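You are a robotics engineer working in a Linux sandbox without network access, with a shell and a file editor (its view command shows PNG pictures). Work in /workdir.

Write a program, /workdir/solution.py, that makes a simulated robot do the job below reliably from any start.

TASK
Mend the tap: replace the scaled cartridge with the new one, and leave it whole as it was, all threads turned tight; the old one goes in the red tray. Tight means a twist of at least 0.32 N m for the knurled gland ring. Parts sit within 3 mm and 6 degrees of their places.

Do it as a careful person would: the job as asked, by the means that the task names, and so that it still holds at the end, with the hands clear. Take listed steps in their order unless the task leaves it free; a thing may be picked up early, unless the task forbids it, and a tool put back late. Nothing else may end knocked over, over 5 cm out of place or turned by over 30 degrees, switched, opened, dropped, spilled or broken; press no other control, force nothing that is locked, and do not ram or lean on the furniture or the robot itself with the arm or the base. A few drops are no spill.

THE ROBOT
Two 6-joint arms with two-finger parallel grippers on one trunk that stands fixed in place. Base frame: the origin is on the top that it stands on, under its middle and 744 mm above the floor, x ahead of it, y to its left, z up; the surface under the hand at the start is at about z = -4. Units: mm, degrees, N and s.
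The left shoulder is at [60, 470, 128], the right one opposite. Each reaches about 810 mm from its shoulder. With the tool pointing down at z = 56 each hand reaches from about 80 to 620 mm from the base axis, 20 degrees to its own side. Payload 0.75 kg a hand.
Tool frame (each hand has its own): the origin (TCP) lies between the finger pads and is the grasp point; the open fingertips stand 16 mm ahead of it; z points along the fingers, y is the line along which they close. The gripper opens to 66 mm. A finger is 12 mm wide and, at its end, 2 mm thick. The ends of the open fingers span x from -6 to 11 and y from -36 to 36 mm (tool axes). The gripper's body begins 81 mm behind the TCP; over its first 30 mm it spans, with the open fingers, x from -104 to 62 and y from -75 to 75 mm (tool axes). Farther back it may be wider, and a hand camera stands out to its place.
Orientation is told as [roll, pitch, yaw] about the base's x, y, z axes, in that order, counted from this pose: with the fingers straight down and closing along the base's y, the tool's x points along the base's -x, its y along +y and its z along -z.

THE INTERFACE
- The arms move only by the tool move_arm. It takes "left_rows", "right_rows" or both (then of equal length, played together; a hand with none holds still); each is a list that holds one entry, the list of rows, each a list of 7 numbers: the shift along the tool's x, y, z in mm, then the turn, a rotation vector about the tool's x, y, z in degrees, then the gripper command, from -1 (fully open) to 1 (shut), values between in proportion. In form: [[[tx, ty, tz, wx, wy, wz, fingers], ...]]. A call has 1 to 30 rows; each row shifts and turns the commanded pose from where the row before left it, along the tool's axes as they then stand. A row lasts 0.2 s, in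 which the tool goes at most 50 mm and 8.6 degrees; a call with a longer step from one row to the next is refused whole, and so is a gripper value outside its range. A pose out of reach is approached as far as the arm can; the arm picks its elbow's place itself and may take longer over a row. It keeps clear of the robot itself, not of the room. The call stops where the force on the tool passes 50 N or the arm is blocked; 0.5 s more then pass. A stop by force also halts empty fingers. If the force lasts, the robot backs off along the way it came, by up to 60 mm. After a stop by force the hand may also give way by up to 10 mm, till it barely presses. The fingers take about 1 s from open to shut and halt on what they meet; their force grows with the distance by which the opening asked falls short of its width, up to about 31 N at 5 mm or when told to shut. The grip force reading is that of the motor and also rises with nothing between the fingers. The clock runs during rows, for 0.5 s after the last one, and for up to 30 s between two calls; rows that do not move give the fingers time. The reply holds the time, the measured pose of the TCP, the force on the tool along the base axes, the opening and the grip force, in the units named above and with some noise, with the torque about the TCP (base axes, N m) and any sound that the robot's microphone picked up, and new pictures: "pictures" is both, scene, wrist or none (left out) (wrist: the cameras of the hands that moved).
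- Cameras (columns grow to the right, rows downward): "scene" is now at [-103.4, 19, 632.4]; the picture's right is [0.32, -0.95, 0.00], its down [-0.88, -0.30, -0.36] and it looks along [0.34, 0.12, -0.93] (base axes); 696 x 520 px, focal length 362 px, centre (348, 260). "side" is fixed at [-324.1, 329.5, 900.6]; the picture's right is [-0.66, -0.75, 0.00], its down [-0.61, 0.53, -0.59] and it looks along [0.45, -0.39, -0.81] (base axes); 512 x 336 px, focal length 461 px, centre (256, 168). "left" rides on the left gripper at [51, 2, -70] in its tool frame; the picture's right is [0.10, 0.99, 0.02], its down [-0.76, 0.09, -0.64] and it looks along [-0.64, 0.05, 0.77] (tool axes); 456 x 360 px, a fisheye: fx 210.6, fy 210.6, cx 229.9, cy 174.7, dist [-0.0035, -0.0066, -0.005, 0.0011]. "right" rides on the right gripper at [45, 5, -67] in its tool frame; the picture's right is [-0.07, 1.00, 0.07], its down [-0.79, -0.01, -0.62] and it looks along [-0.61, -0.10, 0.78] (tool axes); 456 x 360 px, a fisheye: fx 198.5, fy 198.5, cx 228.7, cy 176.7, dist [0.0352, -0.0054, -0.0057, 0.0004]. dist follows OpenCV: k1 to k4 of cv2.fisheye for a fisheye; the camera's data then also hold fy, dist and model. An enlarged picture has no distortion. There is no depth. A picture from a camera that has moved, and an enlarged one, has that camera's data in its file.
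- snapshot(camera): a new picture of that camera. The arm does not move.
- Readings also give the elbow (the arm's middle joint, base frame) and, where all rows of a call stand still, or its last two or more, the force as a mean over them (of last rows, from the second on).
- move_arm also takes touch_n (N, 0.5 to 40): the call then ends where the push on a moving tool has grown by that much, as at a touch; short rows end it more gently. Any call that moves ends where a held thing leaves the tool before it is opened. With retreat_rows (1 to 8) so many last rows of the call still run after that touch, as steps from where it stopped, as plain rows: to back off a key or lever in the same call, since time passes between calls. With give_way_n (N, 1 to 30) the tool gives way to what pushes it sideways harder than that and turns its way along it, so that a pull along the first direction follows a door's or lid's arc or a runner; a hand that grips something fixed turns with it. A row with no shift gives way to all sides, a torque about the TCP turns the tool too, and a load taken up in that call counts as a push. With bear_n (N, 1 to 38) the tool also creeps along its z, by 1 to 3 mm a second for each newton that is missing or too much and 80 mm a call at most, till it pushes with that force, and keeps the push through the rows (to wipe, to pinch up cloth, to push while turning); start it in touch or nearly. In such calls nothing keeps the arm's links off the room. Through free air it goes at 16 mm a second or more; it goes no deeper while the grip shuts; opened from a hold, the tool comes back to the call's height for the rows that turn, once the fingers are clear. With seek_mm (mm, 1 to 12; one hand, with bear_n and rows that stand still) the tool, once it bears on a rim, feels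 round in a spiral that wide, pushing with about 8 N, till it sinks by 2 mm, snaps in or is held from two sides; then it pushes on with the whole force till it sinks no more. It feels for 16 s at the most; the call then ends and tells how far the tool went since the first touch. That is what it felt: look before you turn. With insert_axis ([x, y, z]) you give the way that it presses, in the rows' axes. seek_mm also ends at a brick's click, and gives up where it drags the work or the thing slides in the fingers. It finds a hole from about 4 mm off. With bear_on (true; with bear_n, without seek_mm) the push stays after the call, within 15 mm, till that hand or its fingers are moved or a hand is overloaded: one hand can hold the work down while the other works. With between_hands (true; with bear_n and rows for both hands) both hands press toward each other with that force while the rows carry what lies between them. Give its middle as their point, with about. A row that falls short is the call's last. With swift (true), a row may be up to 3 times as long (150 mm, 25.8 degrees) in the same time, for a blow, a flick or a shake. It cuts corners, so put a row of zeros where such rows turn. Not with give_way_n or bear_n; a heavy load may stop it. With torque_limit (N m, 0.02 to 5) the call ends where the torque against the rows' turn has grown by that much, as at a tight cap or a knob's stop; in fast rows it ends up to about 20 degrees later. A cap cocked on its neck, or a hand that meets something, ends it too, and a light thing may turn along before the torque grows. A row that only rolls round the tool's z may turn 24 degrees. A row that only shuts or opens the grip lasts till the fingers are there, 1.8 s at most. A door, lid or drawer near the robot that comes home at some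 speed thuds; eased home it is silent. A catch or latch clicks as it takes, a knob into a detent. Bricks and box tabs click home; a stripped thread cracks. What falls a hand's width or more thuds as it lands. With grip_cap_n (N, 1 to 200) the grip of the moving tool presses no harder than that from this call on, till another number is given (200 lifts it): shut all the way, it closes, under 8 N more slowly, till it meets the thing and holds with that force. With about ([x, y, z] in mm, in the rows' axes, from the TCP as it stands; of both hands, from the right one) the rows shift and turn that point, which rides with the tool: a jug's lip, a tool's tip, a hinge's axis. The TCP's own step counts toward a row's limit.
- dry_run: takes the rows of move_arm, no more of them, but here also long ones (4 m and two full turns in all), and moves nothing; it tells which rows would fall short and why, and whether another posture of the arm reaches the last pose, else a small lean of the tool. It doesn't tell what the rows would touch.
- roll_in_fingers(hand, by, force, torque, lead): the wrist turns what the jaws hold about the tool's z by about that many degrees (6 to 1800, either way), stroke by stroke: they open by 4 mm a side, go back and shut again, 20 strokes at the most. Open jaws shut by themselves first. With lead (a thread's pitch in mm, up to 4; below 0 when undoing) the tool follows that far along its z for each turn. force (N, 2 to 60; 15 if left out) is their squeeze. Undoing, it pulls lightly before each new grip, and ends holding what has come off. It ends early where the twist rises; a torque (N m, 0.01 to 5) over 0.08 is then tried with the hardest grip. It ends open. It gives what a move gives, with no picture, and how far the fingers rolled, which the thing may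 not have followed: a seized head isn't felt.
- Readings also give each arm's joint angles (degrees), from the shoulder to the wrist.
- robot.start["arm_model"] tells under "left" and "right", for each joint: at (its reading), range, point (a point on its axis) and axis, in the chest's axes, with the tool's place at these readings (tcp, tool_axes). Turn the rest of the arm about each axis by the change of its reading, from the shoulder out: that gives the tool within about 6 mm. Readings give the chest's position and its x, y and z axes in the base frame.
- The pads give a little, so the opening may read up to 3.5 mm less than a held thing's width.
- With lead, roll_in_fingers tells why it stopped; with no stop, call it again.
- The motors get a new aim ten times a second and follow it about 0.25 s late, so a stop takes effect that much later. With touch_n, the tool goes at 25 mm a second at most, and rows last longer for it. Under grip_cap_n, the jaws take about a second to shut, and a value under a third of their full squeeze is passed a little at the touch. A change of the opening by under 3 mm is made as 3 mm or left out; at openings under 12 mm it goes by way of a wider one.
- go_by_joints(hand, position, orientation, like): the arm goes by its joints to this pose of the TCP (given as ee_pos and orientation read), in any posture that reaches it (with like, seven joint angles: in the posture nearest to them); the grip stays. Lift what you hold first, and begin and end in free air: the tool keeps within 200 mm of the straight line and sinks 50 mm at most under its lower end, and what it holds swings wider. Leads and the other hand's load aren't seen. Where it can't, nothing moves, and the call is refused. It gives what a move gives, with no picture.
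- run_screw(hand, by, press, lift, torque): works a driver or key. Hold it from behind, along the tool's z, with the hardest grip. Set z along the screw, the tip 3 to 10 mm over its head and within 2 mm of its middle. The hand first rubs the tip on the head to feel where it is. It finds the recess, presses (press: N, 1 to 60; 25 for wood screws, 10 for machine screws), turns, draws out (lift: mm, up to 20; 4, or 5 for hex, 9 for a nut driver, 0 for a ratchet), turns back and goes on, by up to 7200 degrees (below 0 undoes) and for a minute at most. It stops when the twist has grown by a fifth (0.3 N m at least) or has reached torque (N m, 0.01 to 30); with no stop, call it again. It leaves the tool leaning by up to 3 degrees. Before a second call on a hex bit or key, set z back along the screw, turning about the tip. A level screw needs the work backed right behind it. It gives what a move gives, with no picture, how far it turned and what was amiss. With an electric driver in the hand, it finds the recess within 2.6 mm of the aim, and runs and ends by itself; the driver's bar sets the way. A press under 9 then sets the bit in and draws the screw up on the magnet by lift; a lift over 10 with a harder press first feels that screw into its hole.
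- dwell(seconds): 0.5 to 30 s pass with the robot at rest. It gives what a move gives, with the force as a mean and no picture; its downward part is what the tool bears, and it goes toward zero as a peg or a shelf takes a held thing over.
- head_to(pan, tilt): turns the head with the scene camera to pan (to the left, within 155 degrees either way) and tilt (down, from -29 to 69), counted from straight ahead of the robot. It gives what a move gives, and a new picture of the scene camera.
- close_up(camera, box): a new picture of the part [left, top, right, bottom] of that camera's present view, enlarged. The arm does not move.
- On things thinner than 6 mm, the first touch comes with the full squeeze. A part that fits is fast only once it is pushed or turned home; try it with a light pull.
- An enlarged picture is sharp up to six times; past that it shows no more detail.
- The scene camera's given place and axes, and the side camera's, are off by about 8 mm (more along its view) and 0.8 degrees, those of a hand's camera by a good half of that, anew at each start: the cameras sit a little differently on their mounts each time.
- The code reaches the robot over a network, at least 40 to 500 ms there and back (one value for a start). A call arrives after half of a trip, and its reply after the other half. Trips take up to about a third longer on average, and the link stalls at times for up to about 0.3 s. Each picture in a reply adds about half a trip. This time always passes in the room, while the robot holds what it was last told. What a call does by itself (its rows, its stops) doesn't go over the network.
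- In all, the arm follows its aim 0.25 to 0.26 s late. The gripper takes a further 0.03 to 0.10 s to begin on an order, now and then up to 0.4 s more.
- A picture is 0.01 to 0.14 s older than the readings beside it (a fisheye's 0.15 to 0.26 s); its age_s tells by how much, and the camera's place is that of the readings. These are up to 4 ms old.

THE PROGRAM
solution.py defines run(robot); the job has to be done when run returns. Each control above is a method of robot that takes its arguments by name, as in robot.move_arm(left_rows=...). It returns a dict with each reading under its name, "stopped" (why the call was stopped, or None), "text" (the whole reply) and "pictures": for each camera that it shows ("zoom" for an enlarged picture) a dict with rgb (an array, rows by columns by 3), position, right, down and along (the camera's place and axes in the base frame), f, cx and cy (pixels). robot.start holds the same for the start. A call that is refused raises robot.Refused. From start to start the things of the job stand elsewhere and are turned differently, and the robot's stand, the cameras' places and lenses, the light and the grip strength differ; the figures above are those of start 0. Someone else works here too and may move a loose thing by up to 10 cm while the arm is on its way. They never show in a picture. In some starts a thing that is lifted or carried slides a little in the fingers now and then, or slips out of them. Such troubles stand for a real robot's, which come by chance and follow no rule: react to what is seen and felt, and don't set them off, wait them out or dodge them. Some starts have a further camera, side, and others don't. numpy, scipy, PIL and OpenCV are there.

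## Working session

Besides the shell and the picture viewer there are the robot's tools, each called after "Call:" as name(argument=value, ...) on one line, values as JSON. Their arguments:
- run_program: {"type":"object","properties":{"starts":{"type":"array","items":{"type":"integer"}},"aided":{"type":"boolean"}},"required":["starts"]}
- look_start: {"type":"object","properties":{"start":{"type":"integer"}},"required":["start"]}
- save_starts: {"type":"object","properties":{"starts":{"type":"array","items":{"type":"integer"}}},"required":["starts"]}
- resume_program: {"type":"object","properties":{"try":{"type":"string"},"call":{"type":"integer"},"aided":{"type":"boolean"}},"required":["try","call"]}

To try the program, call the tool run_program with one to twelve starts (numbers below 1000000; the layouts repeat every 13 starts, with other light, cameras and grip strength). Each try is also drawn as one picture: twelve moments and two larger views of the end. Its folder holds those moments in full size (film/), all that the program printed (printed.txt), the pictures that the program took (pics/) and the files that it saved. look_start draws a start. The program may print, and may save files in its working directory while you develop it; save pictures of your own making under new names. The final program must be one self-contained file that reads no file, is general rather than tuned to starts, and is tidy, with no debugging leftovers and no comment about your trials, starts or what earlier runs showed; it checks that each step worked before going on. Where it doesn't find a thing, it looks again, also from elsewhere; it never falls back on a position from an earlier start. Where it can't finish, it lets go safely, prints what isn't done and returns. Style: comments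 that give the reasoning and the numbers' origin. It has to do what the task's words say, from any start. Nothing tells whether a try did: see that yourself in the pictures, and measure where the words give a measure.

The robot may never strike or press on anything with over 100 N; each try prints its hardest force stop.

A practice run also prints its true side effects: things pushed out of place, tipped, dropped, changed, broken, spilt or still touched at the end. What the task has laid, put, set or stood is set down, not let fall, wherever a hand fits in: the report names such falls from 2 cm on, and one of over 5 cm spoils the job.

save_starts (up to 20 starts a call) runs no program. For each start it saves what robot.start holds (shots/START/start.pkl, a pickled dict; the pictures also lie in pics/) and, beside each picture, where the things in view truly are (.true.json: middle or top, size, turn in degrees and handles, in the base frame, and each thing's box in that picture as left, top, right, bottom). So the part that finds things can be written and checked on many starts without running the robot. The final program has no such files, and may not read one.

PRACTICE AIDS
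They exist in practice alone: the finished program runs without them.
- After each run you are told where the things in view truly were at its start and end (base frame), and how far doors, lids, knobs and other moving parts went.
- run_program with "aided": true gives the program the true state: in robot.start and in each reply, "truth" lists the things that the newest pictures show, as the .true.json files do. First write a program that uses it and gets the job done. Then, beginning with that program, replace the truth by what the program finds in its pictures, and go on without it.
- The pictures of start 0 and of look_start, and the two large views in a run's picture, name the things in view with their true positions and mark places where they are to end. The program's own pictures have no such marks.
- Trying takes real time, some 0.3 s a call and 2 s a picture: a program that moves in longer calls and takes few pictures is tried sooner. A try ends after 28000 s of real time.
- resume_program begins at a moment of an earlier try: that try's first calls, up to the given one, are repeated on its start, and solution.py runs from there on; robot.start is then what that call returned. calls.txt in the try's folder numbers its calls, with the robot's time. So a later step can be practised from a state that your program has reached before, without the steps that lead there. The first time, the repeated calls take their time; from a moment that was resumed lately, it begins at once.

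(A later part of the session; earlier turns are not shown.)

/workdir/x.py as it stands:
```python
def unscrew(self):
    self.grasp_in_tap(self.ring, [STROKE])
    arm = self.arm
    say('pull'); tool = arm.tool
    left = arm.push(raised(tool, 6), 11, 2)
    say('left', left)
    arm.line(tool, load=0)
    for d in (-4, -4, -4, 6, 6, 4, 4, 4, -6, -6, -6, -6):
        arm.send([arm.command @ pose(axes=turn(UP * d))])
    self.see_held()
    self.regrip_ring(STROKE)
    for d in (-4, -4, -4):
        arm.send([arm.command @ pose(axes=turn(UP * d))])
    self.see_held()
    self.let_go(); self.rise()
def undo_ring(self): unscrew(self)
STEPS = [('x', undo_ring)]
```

```bash
cd /workdir && cat build.sh && ./build.sh && wc solution.py && awk 'length>120' solution.py | head && diff -r src src_078 && echo same; ls
```

```text
#!/bin/bash
# build.sh -> final solution;  build.sh dev [x.py [RUN CALL]] -> with logging (an experiment's run, a resumed state)
cd /workdir
: > tmp/state.py
if [ -n "$3" ]; then python3 -c "
import pickle,base64
L=pickle.load(open('$3/log.pkl','rb'));print('BASE=${5:-$4}');print('STATE=',base64.b64encode(L[$4]['state']));print('STEP=',repr(L[$4].get('step')))" > tmp/state.py; fi
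if [ -z "$1" ]; then cat src/*.py > solution.py; else cat src/*.py $2 tmp/state.py dev.py > solution.py; fi
python3 -c "import ast;ast.parse(open('solution.py').read())"; cat src/*.py > core.py
 1738 10466 85684 solution.py
same
build.sh
core.py
dev.py
draw.py
ed.py
final_060.py
final_065.py
joints.py
jplot.py
kin.py
mont.py
old
p2.py
pics
pics.py
q.py
refit.py
runs
shots
show.sh
solution.py
spots.py
src
src_030
src_031
src_037
src_048
src_054
src_057
src_058
src_061
src_065
src_078
st.py
start0
steps.sh
tmp
trays.py
tune.py
tune2.py
tune3.py
tune4.py
vis0.py
x.py
x1.py
x10.py
x11.py
x12.py
x13.py
x14.py
x15.py
x16.py
x17.py
x18.py
x19.py
x2.py
x20.py
x3.py
x4.py
x5.py
x6.py
x7.py
x8.py
x9.py
xh.py
xs.py
yaws.py
zf.sh
```

```bash
cd /workdir && sed -n 1,560p solution.py
```

```text
"""Mends the tap by changing its cartridge.

As the leaflet shows, the knob is pulled off, the gland ring is unscrewed and
the old cartridge is drawn out; it goes into the red tray. Then the new one is
pushed home, the ring is screwed tight and the knob is snapped back on.

The parts fit to about a millimetre, while the arms' readings are off by ten.
So the tap's block first serves as a gauge for the arms and the cameras. After
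that each part is found by fitting its outline to close-ups, be it on the table
or in the fingers, and the last millimetres are done by feel. Every step checks
its result and otherwise begins anew with a look at where the parts now are.
"""

import contextlib
import itertools

import cv2
import numpy as np
from scipy import ndimage
from scipy.optimize import least_squares
from scipy.spatial.transform import Rotation


class Trouble(Exception):
    """A step did not work."""


class Overload(Trouble):
    """The robot has stopped a move at its force limit."""


# ---------------------------------------------------------------- geometry
# A pose is a 4 x 4 matrix. Lengths are in mm, angles in degrees.

UP = np.array([0.0, 0.0, 1.0])
FINGERS_DOWN = np.diag([-1.0, 1.0, -1.0])  # the tool's axes at orientation 0


def turn(vector):
    return cv2.Rodrigues(np.radians(np.asarray(vector, float)))[0]


def turn_vector(matrix):
    return Rotation.from_matrix(matrix[:3, :3]).as_rotvec(degrees=True)


def pose(place=(0, 0, 0), axes=None):
    out = np.eye(4)
    out[:3, 3] = place
    if axes is not None:
        out[:3, :3] = axes
    return out


def nudge(six):
    """The pose of a shift (first three) and a turn (last three)."""
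    return pose(six[:3], turn(six[3:]))


def inverse(frame):
    return pose(-frame[:3, 3] @ frame[:3, :3], frame[:3, :3].T)


def carry(frame, points):
    return np.asarray(points, float) @ frame[:3, :3].T + frame[:3, 3]


def raised(frame, height):
    return pose(UP * height) @ frame


def steps_to(first, last, shift, angle):
    """Poses on the straight way from one to another, at most that shift and angle apart."""
    way, spin = last[:3, 3] - first[:3, 3], turn_vector(inverse(first) @ last)
    count = int(max(length(way) / shift, length(spin) / angle)) + 1
    return [pose(first[:3, 3] + share * way, first[:3, :3] @ turn(share * spin))
            for share in np.linspace(0, 1, count + 1)[1:]]


def length(vectors):
    return np.linalg.norm(vectors, axis=-1)


def unit(vectors):
    vectors = np.asarray(vectors, float)
    return vectors / (length(vectors)[..., None] + 1e-12)


def bearing(vector):
    return np.degrees(np.arctan2(vector[1], vector[0]))


def wrapped(angle):
    return (angle + 180.0) % 360.0 - 180.0


def circle(radius, height, angles=np.arange(0, 360, 15)):
    a = np.radians(angles)
    return np.c_[radius * np.cos(a), radius * np.sin(a), np.full(len(a), height)]


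def tool_down(place, yaw, lean=0.0):
    """The tool pointing down, or leaning about the line along which it closes."""
    return pose(place, turn(UP * yaw) @ FINGERS_DOWN @ turn([0, lean, 0]))


def grid(*steps):
    return np.stack(np.meshgrid(*steps, indexing="ij"), -1).reshape(-1, len(steps)).astype(float)


def lattice(*spans):
    """Points that fill a box, at most 15 mm apart."""
    return grid(*(np.linspace(low, high, int((high - low) / 15) + 2) for low, high in spans))


# ---------------------------------------------------------------- pictures

def told_frame(data):
    """A camera's pose as the robot tells it."""
    axes = np.array([data["right"], data["down"], data["along"]]).T
    return pose(data["position"], Rotation.from_matrix(axes).as_matrix())


class Picture:
    """A picture without distortion, scaled so that the grey table is (1, 1, 1)."""

    def __init__(self, data, frame):
        self.frame = frame
        self.f = data["f"]
        self.centre = np.array([data["cx"], data["cy"]]) - 0.5  # counted in pixel middles
        raw = np.asarray(data["rgb"], np.float32)
        self.rgb = cv2.GaussianBlur(raw, (0, 0), 0.8) / self.table_colour(raw)
        self.size = np.array(raw.shape[1::-1])
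        hsv = cv2.cvtColor(self.rgb, cv2.COLOR_RGB2HSV)
        self.hue, self.saturation, self.value = hsv.transpose(2, 0, 1)

    @staticmethod
    def table_colour(raw):
        """The commonest nearly neutral colour; casts reach a saturation of 0.2."""
        colours = cv2.blur(raw, (5, 5))[::4, ::4].reshape(-1, 3) + 1
        top = colours.max(1)
        neutral = (top > 65) & (colours.min(1) > 0.73 * top)
        if neutral.sum() < 100:
            return np.full(3, 140, np.float32)
        colours = colours[neutral]
        tints = colours / colours.sum(1, keepdims=True)
        off = length(tints - np.median(tints, axis=0))
        return np.median(colours[off <= np.median(off)], axis=0)

    def pixels(self, points, frame=None):
        """Where points show; `frame` is the camera's pose in their axes."""
        frame = self.frame if frame is None else frame
        seen = (np.asarray(points, float) - frame[:3, 3]) @ frame[:3, :3]
        return seen[..., :2] / np.maximum(seen[..., 2:], 1.0) * self.f + self.centre

    def rays(self, pixels):
        flat = (np.asarray(pixels, float) - self.centre) / self.f
        return flat @ self.frame[:3, :2].T + self.frame[:3, 2]

    def on_level(self, pixels, height):
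        rays = self.rays(pixels)
        return self.frame[:3, 3] + rays * (height - self.frame[2, 3]) / rays[..., 2:]

    def shows(self, pixels, margin=3):
        return ((pixels >= margin) & (pixels <= self.size - 1 - margin)).all(-1)

    def coloured(self, colour):
        hue, spread, saturation = colour
        return ((abs(wrapped(self.hue - hue)) < spread)
                & (self.saturation > saturation) & (self.value > 0.2))

    def grey(self):
        """What looks like the table, be it in shadow."""
        return (self.saturation < 0.2) & (self.value > 0.45)

    def holes(self):
        """What is dark, or up to 40 pixels wide and much darker than a glare round it."""
        return self.value < np.maximum(ndimage.grey_closing(self.value, 41) - 0.6, 0.5)

    def black(self, grow=7):
        """The robot's own parts, with a border."""
        mask = ((self.value < 0.4) & (self.saturation * self.value < 0.1)).astype(np.uint8)
        return cv2.dilate(mask, np.ones((grow, grow), np.uint8))

    def covered(self, solids, frame=None):
        """The mask of convex solids, each given by its points."""
        mask = np.zeros(self.value.shape, np.uint8)
        for points in solids:
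            corners = np.clip(self.pixels(points, frame), -9999, 9999).round().astype(np.int32)
            cv2.fillConvexPoly(mask, cv2.convexHull(corners), 1)
        return mask


def sample(image, pixels):
    """The image's values at an array of pixels, which need not be whole."""
    pixels = np.asarray(pixels, np.float32)
    if not len(pixels):
        return np.zeros(0)
    values = cv2.remap(image, pixels.reshape(len(pixels), -1, 2), None, cv2.INTER_LINEAR,
                       borderMode=cv2.BORDER_REPLICATE)
    return values.reshape(pixels.shape[:-1] + image.shape[2:])


# A model's edges are given as points and directions, such that the inside is
# on the left as the picture shows it. `frame` is the camera's pose in the
# model's axes. An image is either a plane that is greater inside, or in colour.

def line_points(first, last, count):
    """Points along an edge, short of its corners, and its direction at each."""
    first, last = np.array(first, float), np.array(last, float)
    shares = np.linspace(0.05, 0.95, count)[:, None]
    return first + shares * (last - first), np.tile(unit(last - first), (count, 1))


def joined(edges):
    return [np.vstack(column) for column in zip(*edges)]


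def edge_normals(picture, points, tangents, frame):
    pixels = picture.pixels(points, frame)
    along = unit(picture.pixels(points + 0.1 * tangents, frame) - pixels)
    return pixels, np.c_[-along[:, 1], along[:, 0]]


def nearby_edges(image, pixels, normals, reach):
    """The outermost clear edge within `reach` pixels along each normal, and its steepness."""
    steps = np.arange(reach + 1, -reach - 1.01, -0.5)
    values = sample(image, pixels[:, None] + normals[:, None] * steps[:, None])
    slopes = 2 * ndimage.gaussian_filter1d(values, 1.5, axis=1, order=1)
    slopes = length(slopes) if image.ndim == 3 else slopes
    clear = slopes[:, 1:-1] >= (0.4 if image.ndim == 3 else 1) * slopes[:, 1:-1].max(1, keepdims=True)
    best = (clear & (slopes[:, 1:-1] >= slopes[:, 2:])).argmax(1) + 1
    before, peak, after = (slopes[np.arange(len(best)), best + k] for k in (-1, 0, 1))
    fraction = np.clip((before - after) / (2 * (before - 2 * peak + after) - 1e-9), -1, 1)
    return pixels + normals * (steps[best] - 0.5 * fraction)[:, None], peak


def sharpness_along(picture, edges, frame):
    """How clear the picture's edges are right on the model's, from 0 to 1; a steepness of 0.1 is clear."""
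    _, steepness = nearby_edges(picture.rgb, *edge_normals(picture, *edges, frame), 1.5)
    return np.tanh(steepness / 0.1).mean()


def shift_onto(picture, image, edges, frame, shifts, gap):
    """Shifts the model by that one of `shifts` which gives most contrast across its edges."""
    points, tangents = edges
    if len(points) < 20:
        return frame
    _, normals = edge_normals(picture, points, tangents, frame)
    pixels = picture.pixels(points + shifts[:, None], frame)
    smooth = cv2.GaussianBlur(image, (0, 0), gap / 2)
    contrast = sample(smooth, pixels - gap * normals) - sample(smooth, pixels + gap * normals)
    contrast = length(contrast) if image.ndim == 3 else contrast
    scores = (np.tanh(2 * contrast) * picture.shows(pixels)).mean(1)
    return pose(-shifts[scores.argmax()]) @ frame


def fit_edges(picture, image, edges_from, frame, spreads, reaches):
    """Refines `frame`, which may be off by about `spreads` (shift and turn of the model).

    Gives the pose, its information matrix and the share of the edge points in
    view that lie close to the model.
    """
    total = np.zeros(6)
    for reach in reaches:
        points, tangents = edges_from(frame)
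        if len(points) < 20:
            return frame, None, 0.0
        pixels, normals = edge_normals(picture, points, tangents, frame)
        found, steepness = nearby_edges(image, pixels, normals, reach)
        use = picture.shows(pixels) & (steepness > 0.025)
        if use.sum() < 20:
            return frame, None, 0.0

        def misses(six):
            off = picture.pixels(points[use], nudge(six) @ frame) - found[use]
            return np.r_[(off * normals[use]).sum(1), (total + six) / spreads]

        # Gauss-Newton steps in which stray edges count ever less.
        six, count = np.zeros(6), use.sum()
        rates = np.array([misses(1e-3 * axis) - misses(six) for axis in np.eye(6)]).T / 1e-3
        for width in reach * np.array([1, 0.5, 0.3, 0.2, 0.2, 0.2]):
            miss = misses(six)
            weights = np.r_[1 / (1 + (miss[:count] / width) ** 2), np.ones(6)]
            information = rates.T * weights @ rates
            six = six - np.linalg.solve(information, rates.T @ (weights * miss))
        close = abs(misses(six)[:count]) < reach / 3
        frame, total = nudge(six) @ frame, total + six
    return frame, information, close.sum() / picture.shows(pixels).sum()


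# ---------------------------------------------------------------- the tap as a gauge
# The tap's frame: origin on the table under the pillar, x along the spout.
# Sizes were measured in close-ups and hold for a knob 40 mm wide; the whole
# tap is some percent larger or smaller, and that scale is found each time.

BLOCK_X, BLOCK_Y, BLOCK_TOP = (-52.3, 118.9), (-52.3, 52.3), 25.5
LABEL_X, LABEL_Y = (33.3, 100.5), (26.5, 45.9)
KNOB_EDGE = (20.0, 136.3)  # radius and height of the seated knob's upper edge
RIM = (17.0, 97.0)  # and of the threaded mouth of the bore
FLANGE = 100.0  # the height of a seated cartridge's flange
PILLAR = np.vstack([circle(27, 25), circle(26, 106), circle(23, 143)])
SPOUT = np.array([[x, y, z] for x in (0, 98) for y in (-11, 11) for z in (46, 88)])

# Hue, its spread and least saturation, after balancing on the table's grey.
WOOD = (38, 24, 0.14)
BLUE = (218, 35, 0.4)
BRASS = (42, 25, 0.4)
VERDIGRIS = (120, 55, 0.06)
RED = (0, 19, 0.5)


def corners_of(xs, ys):
    return np.array([(xs[0], ys[0]), (xs[1], ys[0]), (xs[1], ys[1]), (xs[0], ys[1])])


def tap_edges(eye, with_knob):
    """Points and directions of the edges across which wood ends or the knob begins."""
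    edges = []
    block = corners_of(BLOCK_X, BLOCK_Y)
    for first, last in zip(block, np.roll(block, -1, 0)):
        outward = np.array([last[1] - first[1], first[0] - last[0]])
        height = 0 if (eye[:2] - first) @ outward > 0 else BLOCK_TOP  # is that side in view?
        edges.append(line_points([*first, height], [*last, height], 40))
    label = corners_of(LABEL_X, LABEL_Y)[::-1]
    for first, last in zip(label, np.roll(label, -1, 0)):
        edges.append(line_points([*first, BLOCK_TOP], [*last, BLOCK_TOP], int(length(last - first) / 3)))
    if with_knob:
        near = np.degrees(np.arccos(min(1, KNOB_EDGE[0] / length(eye[:2])))) + 10
        far_arc = bearing(eye) + np.linspace(near, 360 - near, 40)
        edges.append((circle(*KNOB_EDGE, far_arc), circle(1, 0, far_arc - 90)))
    return joined(edges)


def sight_tap(picture, frame, with_knob, reaches, hidden):
    """Fits the camera's pose to those of the tap's edges that nothing hides."""
    def edges_from(frame):
        points, tangents = tap_edges(frame[:3, 3], with_knob)
        pixels = picture.pixels(points, frame)
        behind_tap = (sample(picture.covered([PILLAR, SPOUT], frame), pixels) > 0) & (points[:, 2] <= BLOCK_TOP)
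        free = ~behind_tap & (sample(hidden, pixels) == 0)
        return points[free], tangents[free]

    warmth = picture.rgb[..., 0] - picture.rgb[..., 2]
    return fit_edges(picture, warmth, edges_from, frame, np.full(6, 20), reaches)


def aim_at_block(picture, frame):
    """Swings the camera's pose so that the block's outline covers most wood."""
    box = np.array([[*corner, z] for corner in corners_of(BLOCK_X, BLOCK_Y) for z in (0, BLOCK_TOP)])
    block = picture.covered([box], frame)[::4, ::4]
    border = cv2.dilate(block, np.ones((9, 9), np.uint8))
    template = (2.0 * block - border) * (1 - picture.covered([PILLAR, SPOUT], frame)[::4, ::4])
    reach = int(picture.f * 0.25 / 4)  # readings and mount are off by 12 degrees at the most
    wood = np.pad(picture.coloured(WOOD)[::4, ::4].astype(np.float32), reach)
    match = cv2.matchTemplate(wood, template.astype(np.float32), cv2.TM_CCORR)
    shift = 4.0 * (np.array(cv2.minMaxLoc(match)[3]) - reach)
    middle = picture.pixels(box.mean(0), frame) - picture.centre
    seen, expected = unit([*(middle + shift), picture.f]), unit([*middle, picture.f])
    return frame @ pose(axes=turn(np.degrees(np.cross(seen, expected))))


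def tap_guesses(picture, table):
    """Poses of the tap, best first: a blue blob with the block's wood round its foot."""
    wood = cv2.blur(picture.coloured(WOOD).astype(np.float32), (3, 3))
    x, y = grid(np.arange(-80, 148, 6), np.arange(-81, 82, 6)).T
    on_block = (x > BLOCK_X[0]) & (x < BLOCK_X[1]) & (abs(y) < BLOCK_Y[1])
    points = np.c_[x, y, np.full(len(x), BLOCK_TOP)]
    _, _, stats, middles = cv2.connectedComponentsWithStats(picture.coloured(BLUE).astype(np.uint8))
    guesses = []
    for middle in middles[1:][stats[1:, cv2.CC_STAT_AREA] > 60]:
        place = picture.on_level(middle, table + KNOB_EDGE[1] - 7)
        frames = [pose([*place[:2], table], turn(UP * yaw)) for yaw in range(0, 360, 3)]
        woods = [sample(wood, picture.pixels(carry(frame, points))) for frame in frames]
        scores = [seen[on_block].mean() - seen[~on_block].mean() for seen in woods]
        guesses.append((max(scores), frames[int(np.argmax(scores))]))
    return [frame for score, frame in sorted(guesses, key=lambda g: -g[0]) if score > 0.25]


# A finger's outline from the hand's camera, in the tool's frame with y counted
# from the pad: its back, its end and its inner edge. Measured at several openings.
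FINGER_EDGES = np.array([[(11.5, 8.8, 0), (8.1, 1.8, 16.5)], [(8.1, 0, 16.5), (-1.8, 0, 16.5)],
                         [(-1.8, 0, 16.5), (-8.2, 1.8, 0)]])
TIP, PAD = 16.5, 5.0  # how far the tips are ahead of the TCP, and of where the pads bear


def sight_fingers(picture, mount, width):
    """Fits the camera's pose on the hand to the black fingertips."""
    left = [line_points(*(edge + [0, width / 2, 0]), 15) for edge in FINGER_EDGES]
    edges = joined(left + [(points * [1, -1, 1], tangents * [-1, 1, -1]) for points, tangents in left])
    darkness = -np.minimum(picture.value, 0.9)
    shifts = grid(*[np.arange(-18, 19, 1.5)] * 2, np.arange(-21, 22, 3)) @ mount[:3, :3].T
    mount = shift_onto(picture, darkness, edges, mount, shifts, 6)
    return fit_edges(picture, darkness, lambda _: edges, mount, [9, 9, 9, 0.3, 0.3, 0.3], (10, 6, 4))


# ---------------------------------------------------------------- the loose parts

class Part:
    """A turned part. Its frame has the origin under its middle and z along its axis.

    `profile` gives radius and height from foot to top, `marks` the clear
    circles on its faces and `seams` those round its side. `tilt` is that of
    the toppled part, `seat` the height of its foot in the tap, and `hold` the
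    radius and height at which the fingertips take it as it stands: as far
    down as they can get, since it may slide a centimetre in them. `face` is a
    model of its top alone, for when its side mirrors the table and does not show.
    """

    def __init__(self, name, colour, scale, profile, marks, seat, hold, seams=(), tilt=0, face=None):
        self.name, self.colour, self.seat, self.tilt = name, colour, seat * scale, tilt
        self.profile, self.marks, self.seams = (np.array(sizes) * scale for sizes in (profile, marks, seams))
        self.radius, self.height = self.profile.max(0)
        self.is_cartridge = self.height > 2 * self.radius
        self.standing_hold, self.top_is_free = np.array(hold) * scale, True
        self.toppled = pose(axes=turn(UP * 180)) @ self.propped(tilt)
        self.frame = None  # where it was last seen or left
        self.face = face

    def propped(self, tilt):
        """Its frame when it touches the ground with its middle over the origin and its top tilted toward x."""
        frame = pose(axes=turn([0, tilt, 0])) @ pose(-UP * self.height / 2)
        return raised(frame, -carry(frame, np.vstack(self.solids()))[:, 2].min())

    @property
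    def lies(self):
        return self.frame is not None and bool(self.frame[2, 2] < 0.5)

    @property
    def attitude(self):
        return self.toppled if self.lies else np.eye(4)

    @property
    def ground(self):
        return self.frame @ inverse(self.attitude)

    def grip_circle(self):
        """The radius and height at which to take it as it is.

        A lying cartridge's top is mostly clear of whatever it has rolled against; if not, its neck will do.
        """
        if self.lies and not self.is_cartridge:
            return self.radius, self.height / 2 - PAD
        return self.profile[-1] - [0, PAD + 2] if self.lies and self.top_is_free else self.standing_hold

    @property
    def width(self):
        return 2 * self.grip_circle()[0]

    @property
    def hold(self):
        return self.grip_circle()[1]

    @property
    def pivot(self):
        """Where the pads bear on it; it can tilt about that."""
        return pose(UP * (self.hold + PAD))

    def tilted(self, frame, angle):
        return frame @ self.pivot @ pose(axes=turn([0, angle, 0])) @ inverse(self.pivot)

    def rests_at(self, place):
        """Its frames when at rest there: it stands, or may have toppled any way."""
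        yaws = range(0, 360, 15) if self.tilt else ()
        return [pose(place)] + [pose(place, turn(UP * yaw)) @ self.toppled for yaw in yaws]

    def patches(self, picture):
        """The mask of what could be this part. Chrome has no colour, but the ring has a hole."""
        mask = picture.coloured(self.colour) if self.colour else picture.holes()
        if self.colour not in (BLUE, BRASS):
            mask &= ndimage.maximum_filter(picture.saturation, 5) < 0.4
        return ndimage.binary_closing(mask, iterations=2).astype(np.uint8)

    def is_twin(self, picture, mask):
        """Whether the mask covers the other cartridge: 0.6 or more of the new one shows brass, 0.1 of the old."""
        brass = picture.coloured(BRASS)[mask].sum() > 0.3 * mask.sum()
        return self.colour == (VERDIGRIS if brass else BRASS)

    def solids(self):
        return [np.vstack([circle(*rim, np.arange(0, 360, 6)) for rim in rims])
                for rims in zip(self.profile, self.profile[1:])]

    def edges(self, picture, frame, hidden):
        """Its outline and its marks, but for what the mask `hidden` covers."""
        eye = frame[:3, 3]

        def rim(radius, height):
            angles = np.arange(0, 360, 75 / radius)  # a point every 1.3 mm
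            return circle(radius, height, angles), circle(np.sign(eye[2] - height), 0, angles + 90)

        edges = [rim(*size) for size in self.profile]
        for (radius, low), (upper, high) in zip(self.profile, self.profile[1:]):
            if radius == upper < length(eye[:2]) and high - low > 5:
                side = np.degrees(np.arccos(radius / length(eye[:2])))
                left, right = circle(radius, 0, bearing(eye) + np.array([-side, side]))
                edges += [line_points(right + UP * low, right + UP * high, 10),
                          line_points(left + UP * high, left + UP * low, 10)]
        solids = self.solids()

        def outside(edge, mask, gap):
            pixels, normals = edge_normals(picture, *edge, frame)
            free = sample(mask, pixels + gap * normals) == 0
            return edge[0][free], edge[1][free]

        edges = [outside(joined(edges), picture.covered(solids, frame), 1.5)]
        for radius, height in self.marks:
            if unit(eye - UP * height)[2] > (0.5 if self.is_cartridge else 0.15):  # wide faces show even aslant
                above = [solid for solid in solids if solid[:, 2].mean() > height + 2]
                edges.append(outside(rim(radius, height), picture.covered(above, frame), 0))
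        if unit(eye)[2] < 0.7:  # seen from the side, the near third of each seam shows
            for radius, height in self.seams:
                near = bearing(eye) + np.arange(-60, 61, 48 / radius)
                edges.append((circle(radius, height, near), circle(1, 0, near + 90)))
        return outside(joined(edges), hidden, 0)


def parts_at(scale):
    """The knob, the ring and the old and the new cartridge, as measured in close-ups."""
    cartridge = dict(profile=[(10.8, 0), (10.8, 4), (11.9, 4), (11.9, 28.7), (15.2, 28.7), (15.2, 31.9),
                              (9.5, 31.9), (9.5, 46.7), (3.6, 46.7), (3.6, 62.1)],
                     marks=[(3.6, 62.1), (9.5, 46.7)], seams=[(11.9, 4)], tilt=82, seat=68.1, hold=(9.4, 34.3))
    ring = dict(name="the gland ring", colour=None, scale=scale, seat=89, hold=(23, 0.5))
    return (Part("the knob", BLUE, scale,
                 profile=[(19.7, 0), (19.7, 15), (20, 15), (20, 19.7), (16.1, 23.8), (8.4, 24.3)],
                 marks=[(8.5, 23.8)], seat=116.5, hold=(19.5, 2)),
            Part(**ring, profile=[(22.8, 0), (22.8, 14.2), (21.3, 16)],
                 marks=[(10.2, 16), (22.8, 14.2)], seams=[(22.8, 0), (22.8, 11.4), (22.8, 14.4)], tilt=90,
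                 face=Part(**ring, profile=[(21.3, 15.9), (21.3, 16)], marks=[(10.2, 16)])),
            Part("the old cartridge", VERDIGRIS, scale, **cartridge),
            Part("the new cartridge", BRASS, scale, **cartridge))


def fingertips(tool, width):
    return carry(tool, [[0, width / 2, TIP], [0, -width / 2, TIP]])


def finger_solids(width):
    """Both fingers in the tool's frame, out to where they leave the camera's view."""
    back, _, inner = FINGER_EDGES
    left = np.array([back[1], inner[0], 4 * back[0] - 3 * back[1], 4 * inner[1] - 3 * inner[0],
                     (4 * back[0] - 3 * back[1]) * [1, 0, 1]]) + [0, width / 2, 0]
    return [left, left * [1, -1, 1]]


# ---------------------------------------------------------------- an arm

JOINTS = [0, 1, 3, 4, 5, 6]  # the third of the seven readings is no joint
OPENING, UPPER_ARM = 66.0, 300.0
DRAWN_IN = [-15, 105, 0, 90]  # the middle joints with the hand upright, 280 mm out and 230 mm high
HARDEST = 45.0  # N as read; the robot stops itself at 50
STIFFNESS = np.array([0.75, 4.6, 4.0, 0.18, 0.65, 0.18])  # N m per degree that a motor trails
# As measured in pictures, the hand is a cross: the fingers' rail, a housing, the camera, and the wrist behind.
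HAND = np.vstack([lattice((-35, 30), (-76, 76), (-103, -68)), lattice((-114, -35), (-34, 34), (-135, -95)),
                  lattice((30, 72), (-25, 25), (-92, -58)), lattice((-32, 32), (-32, 32), (-250, -103))])
MAST_FOOT, MAST_AXIS = UP * 100, unit([-1, 0, 3])  # it leans back from its motor, which stands on the origin


def room_at_mast(tools):
    """The hand's least distance in these poses from the head's mast (32 mm thick) and its motor (70 mm)."""
    points = np.vstack([carry(tool, HAND) for tool in tools]) - MAST_FOOT
```

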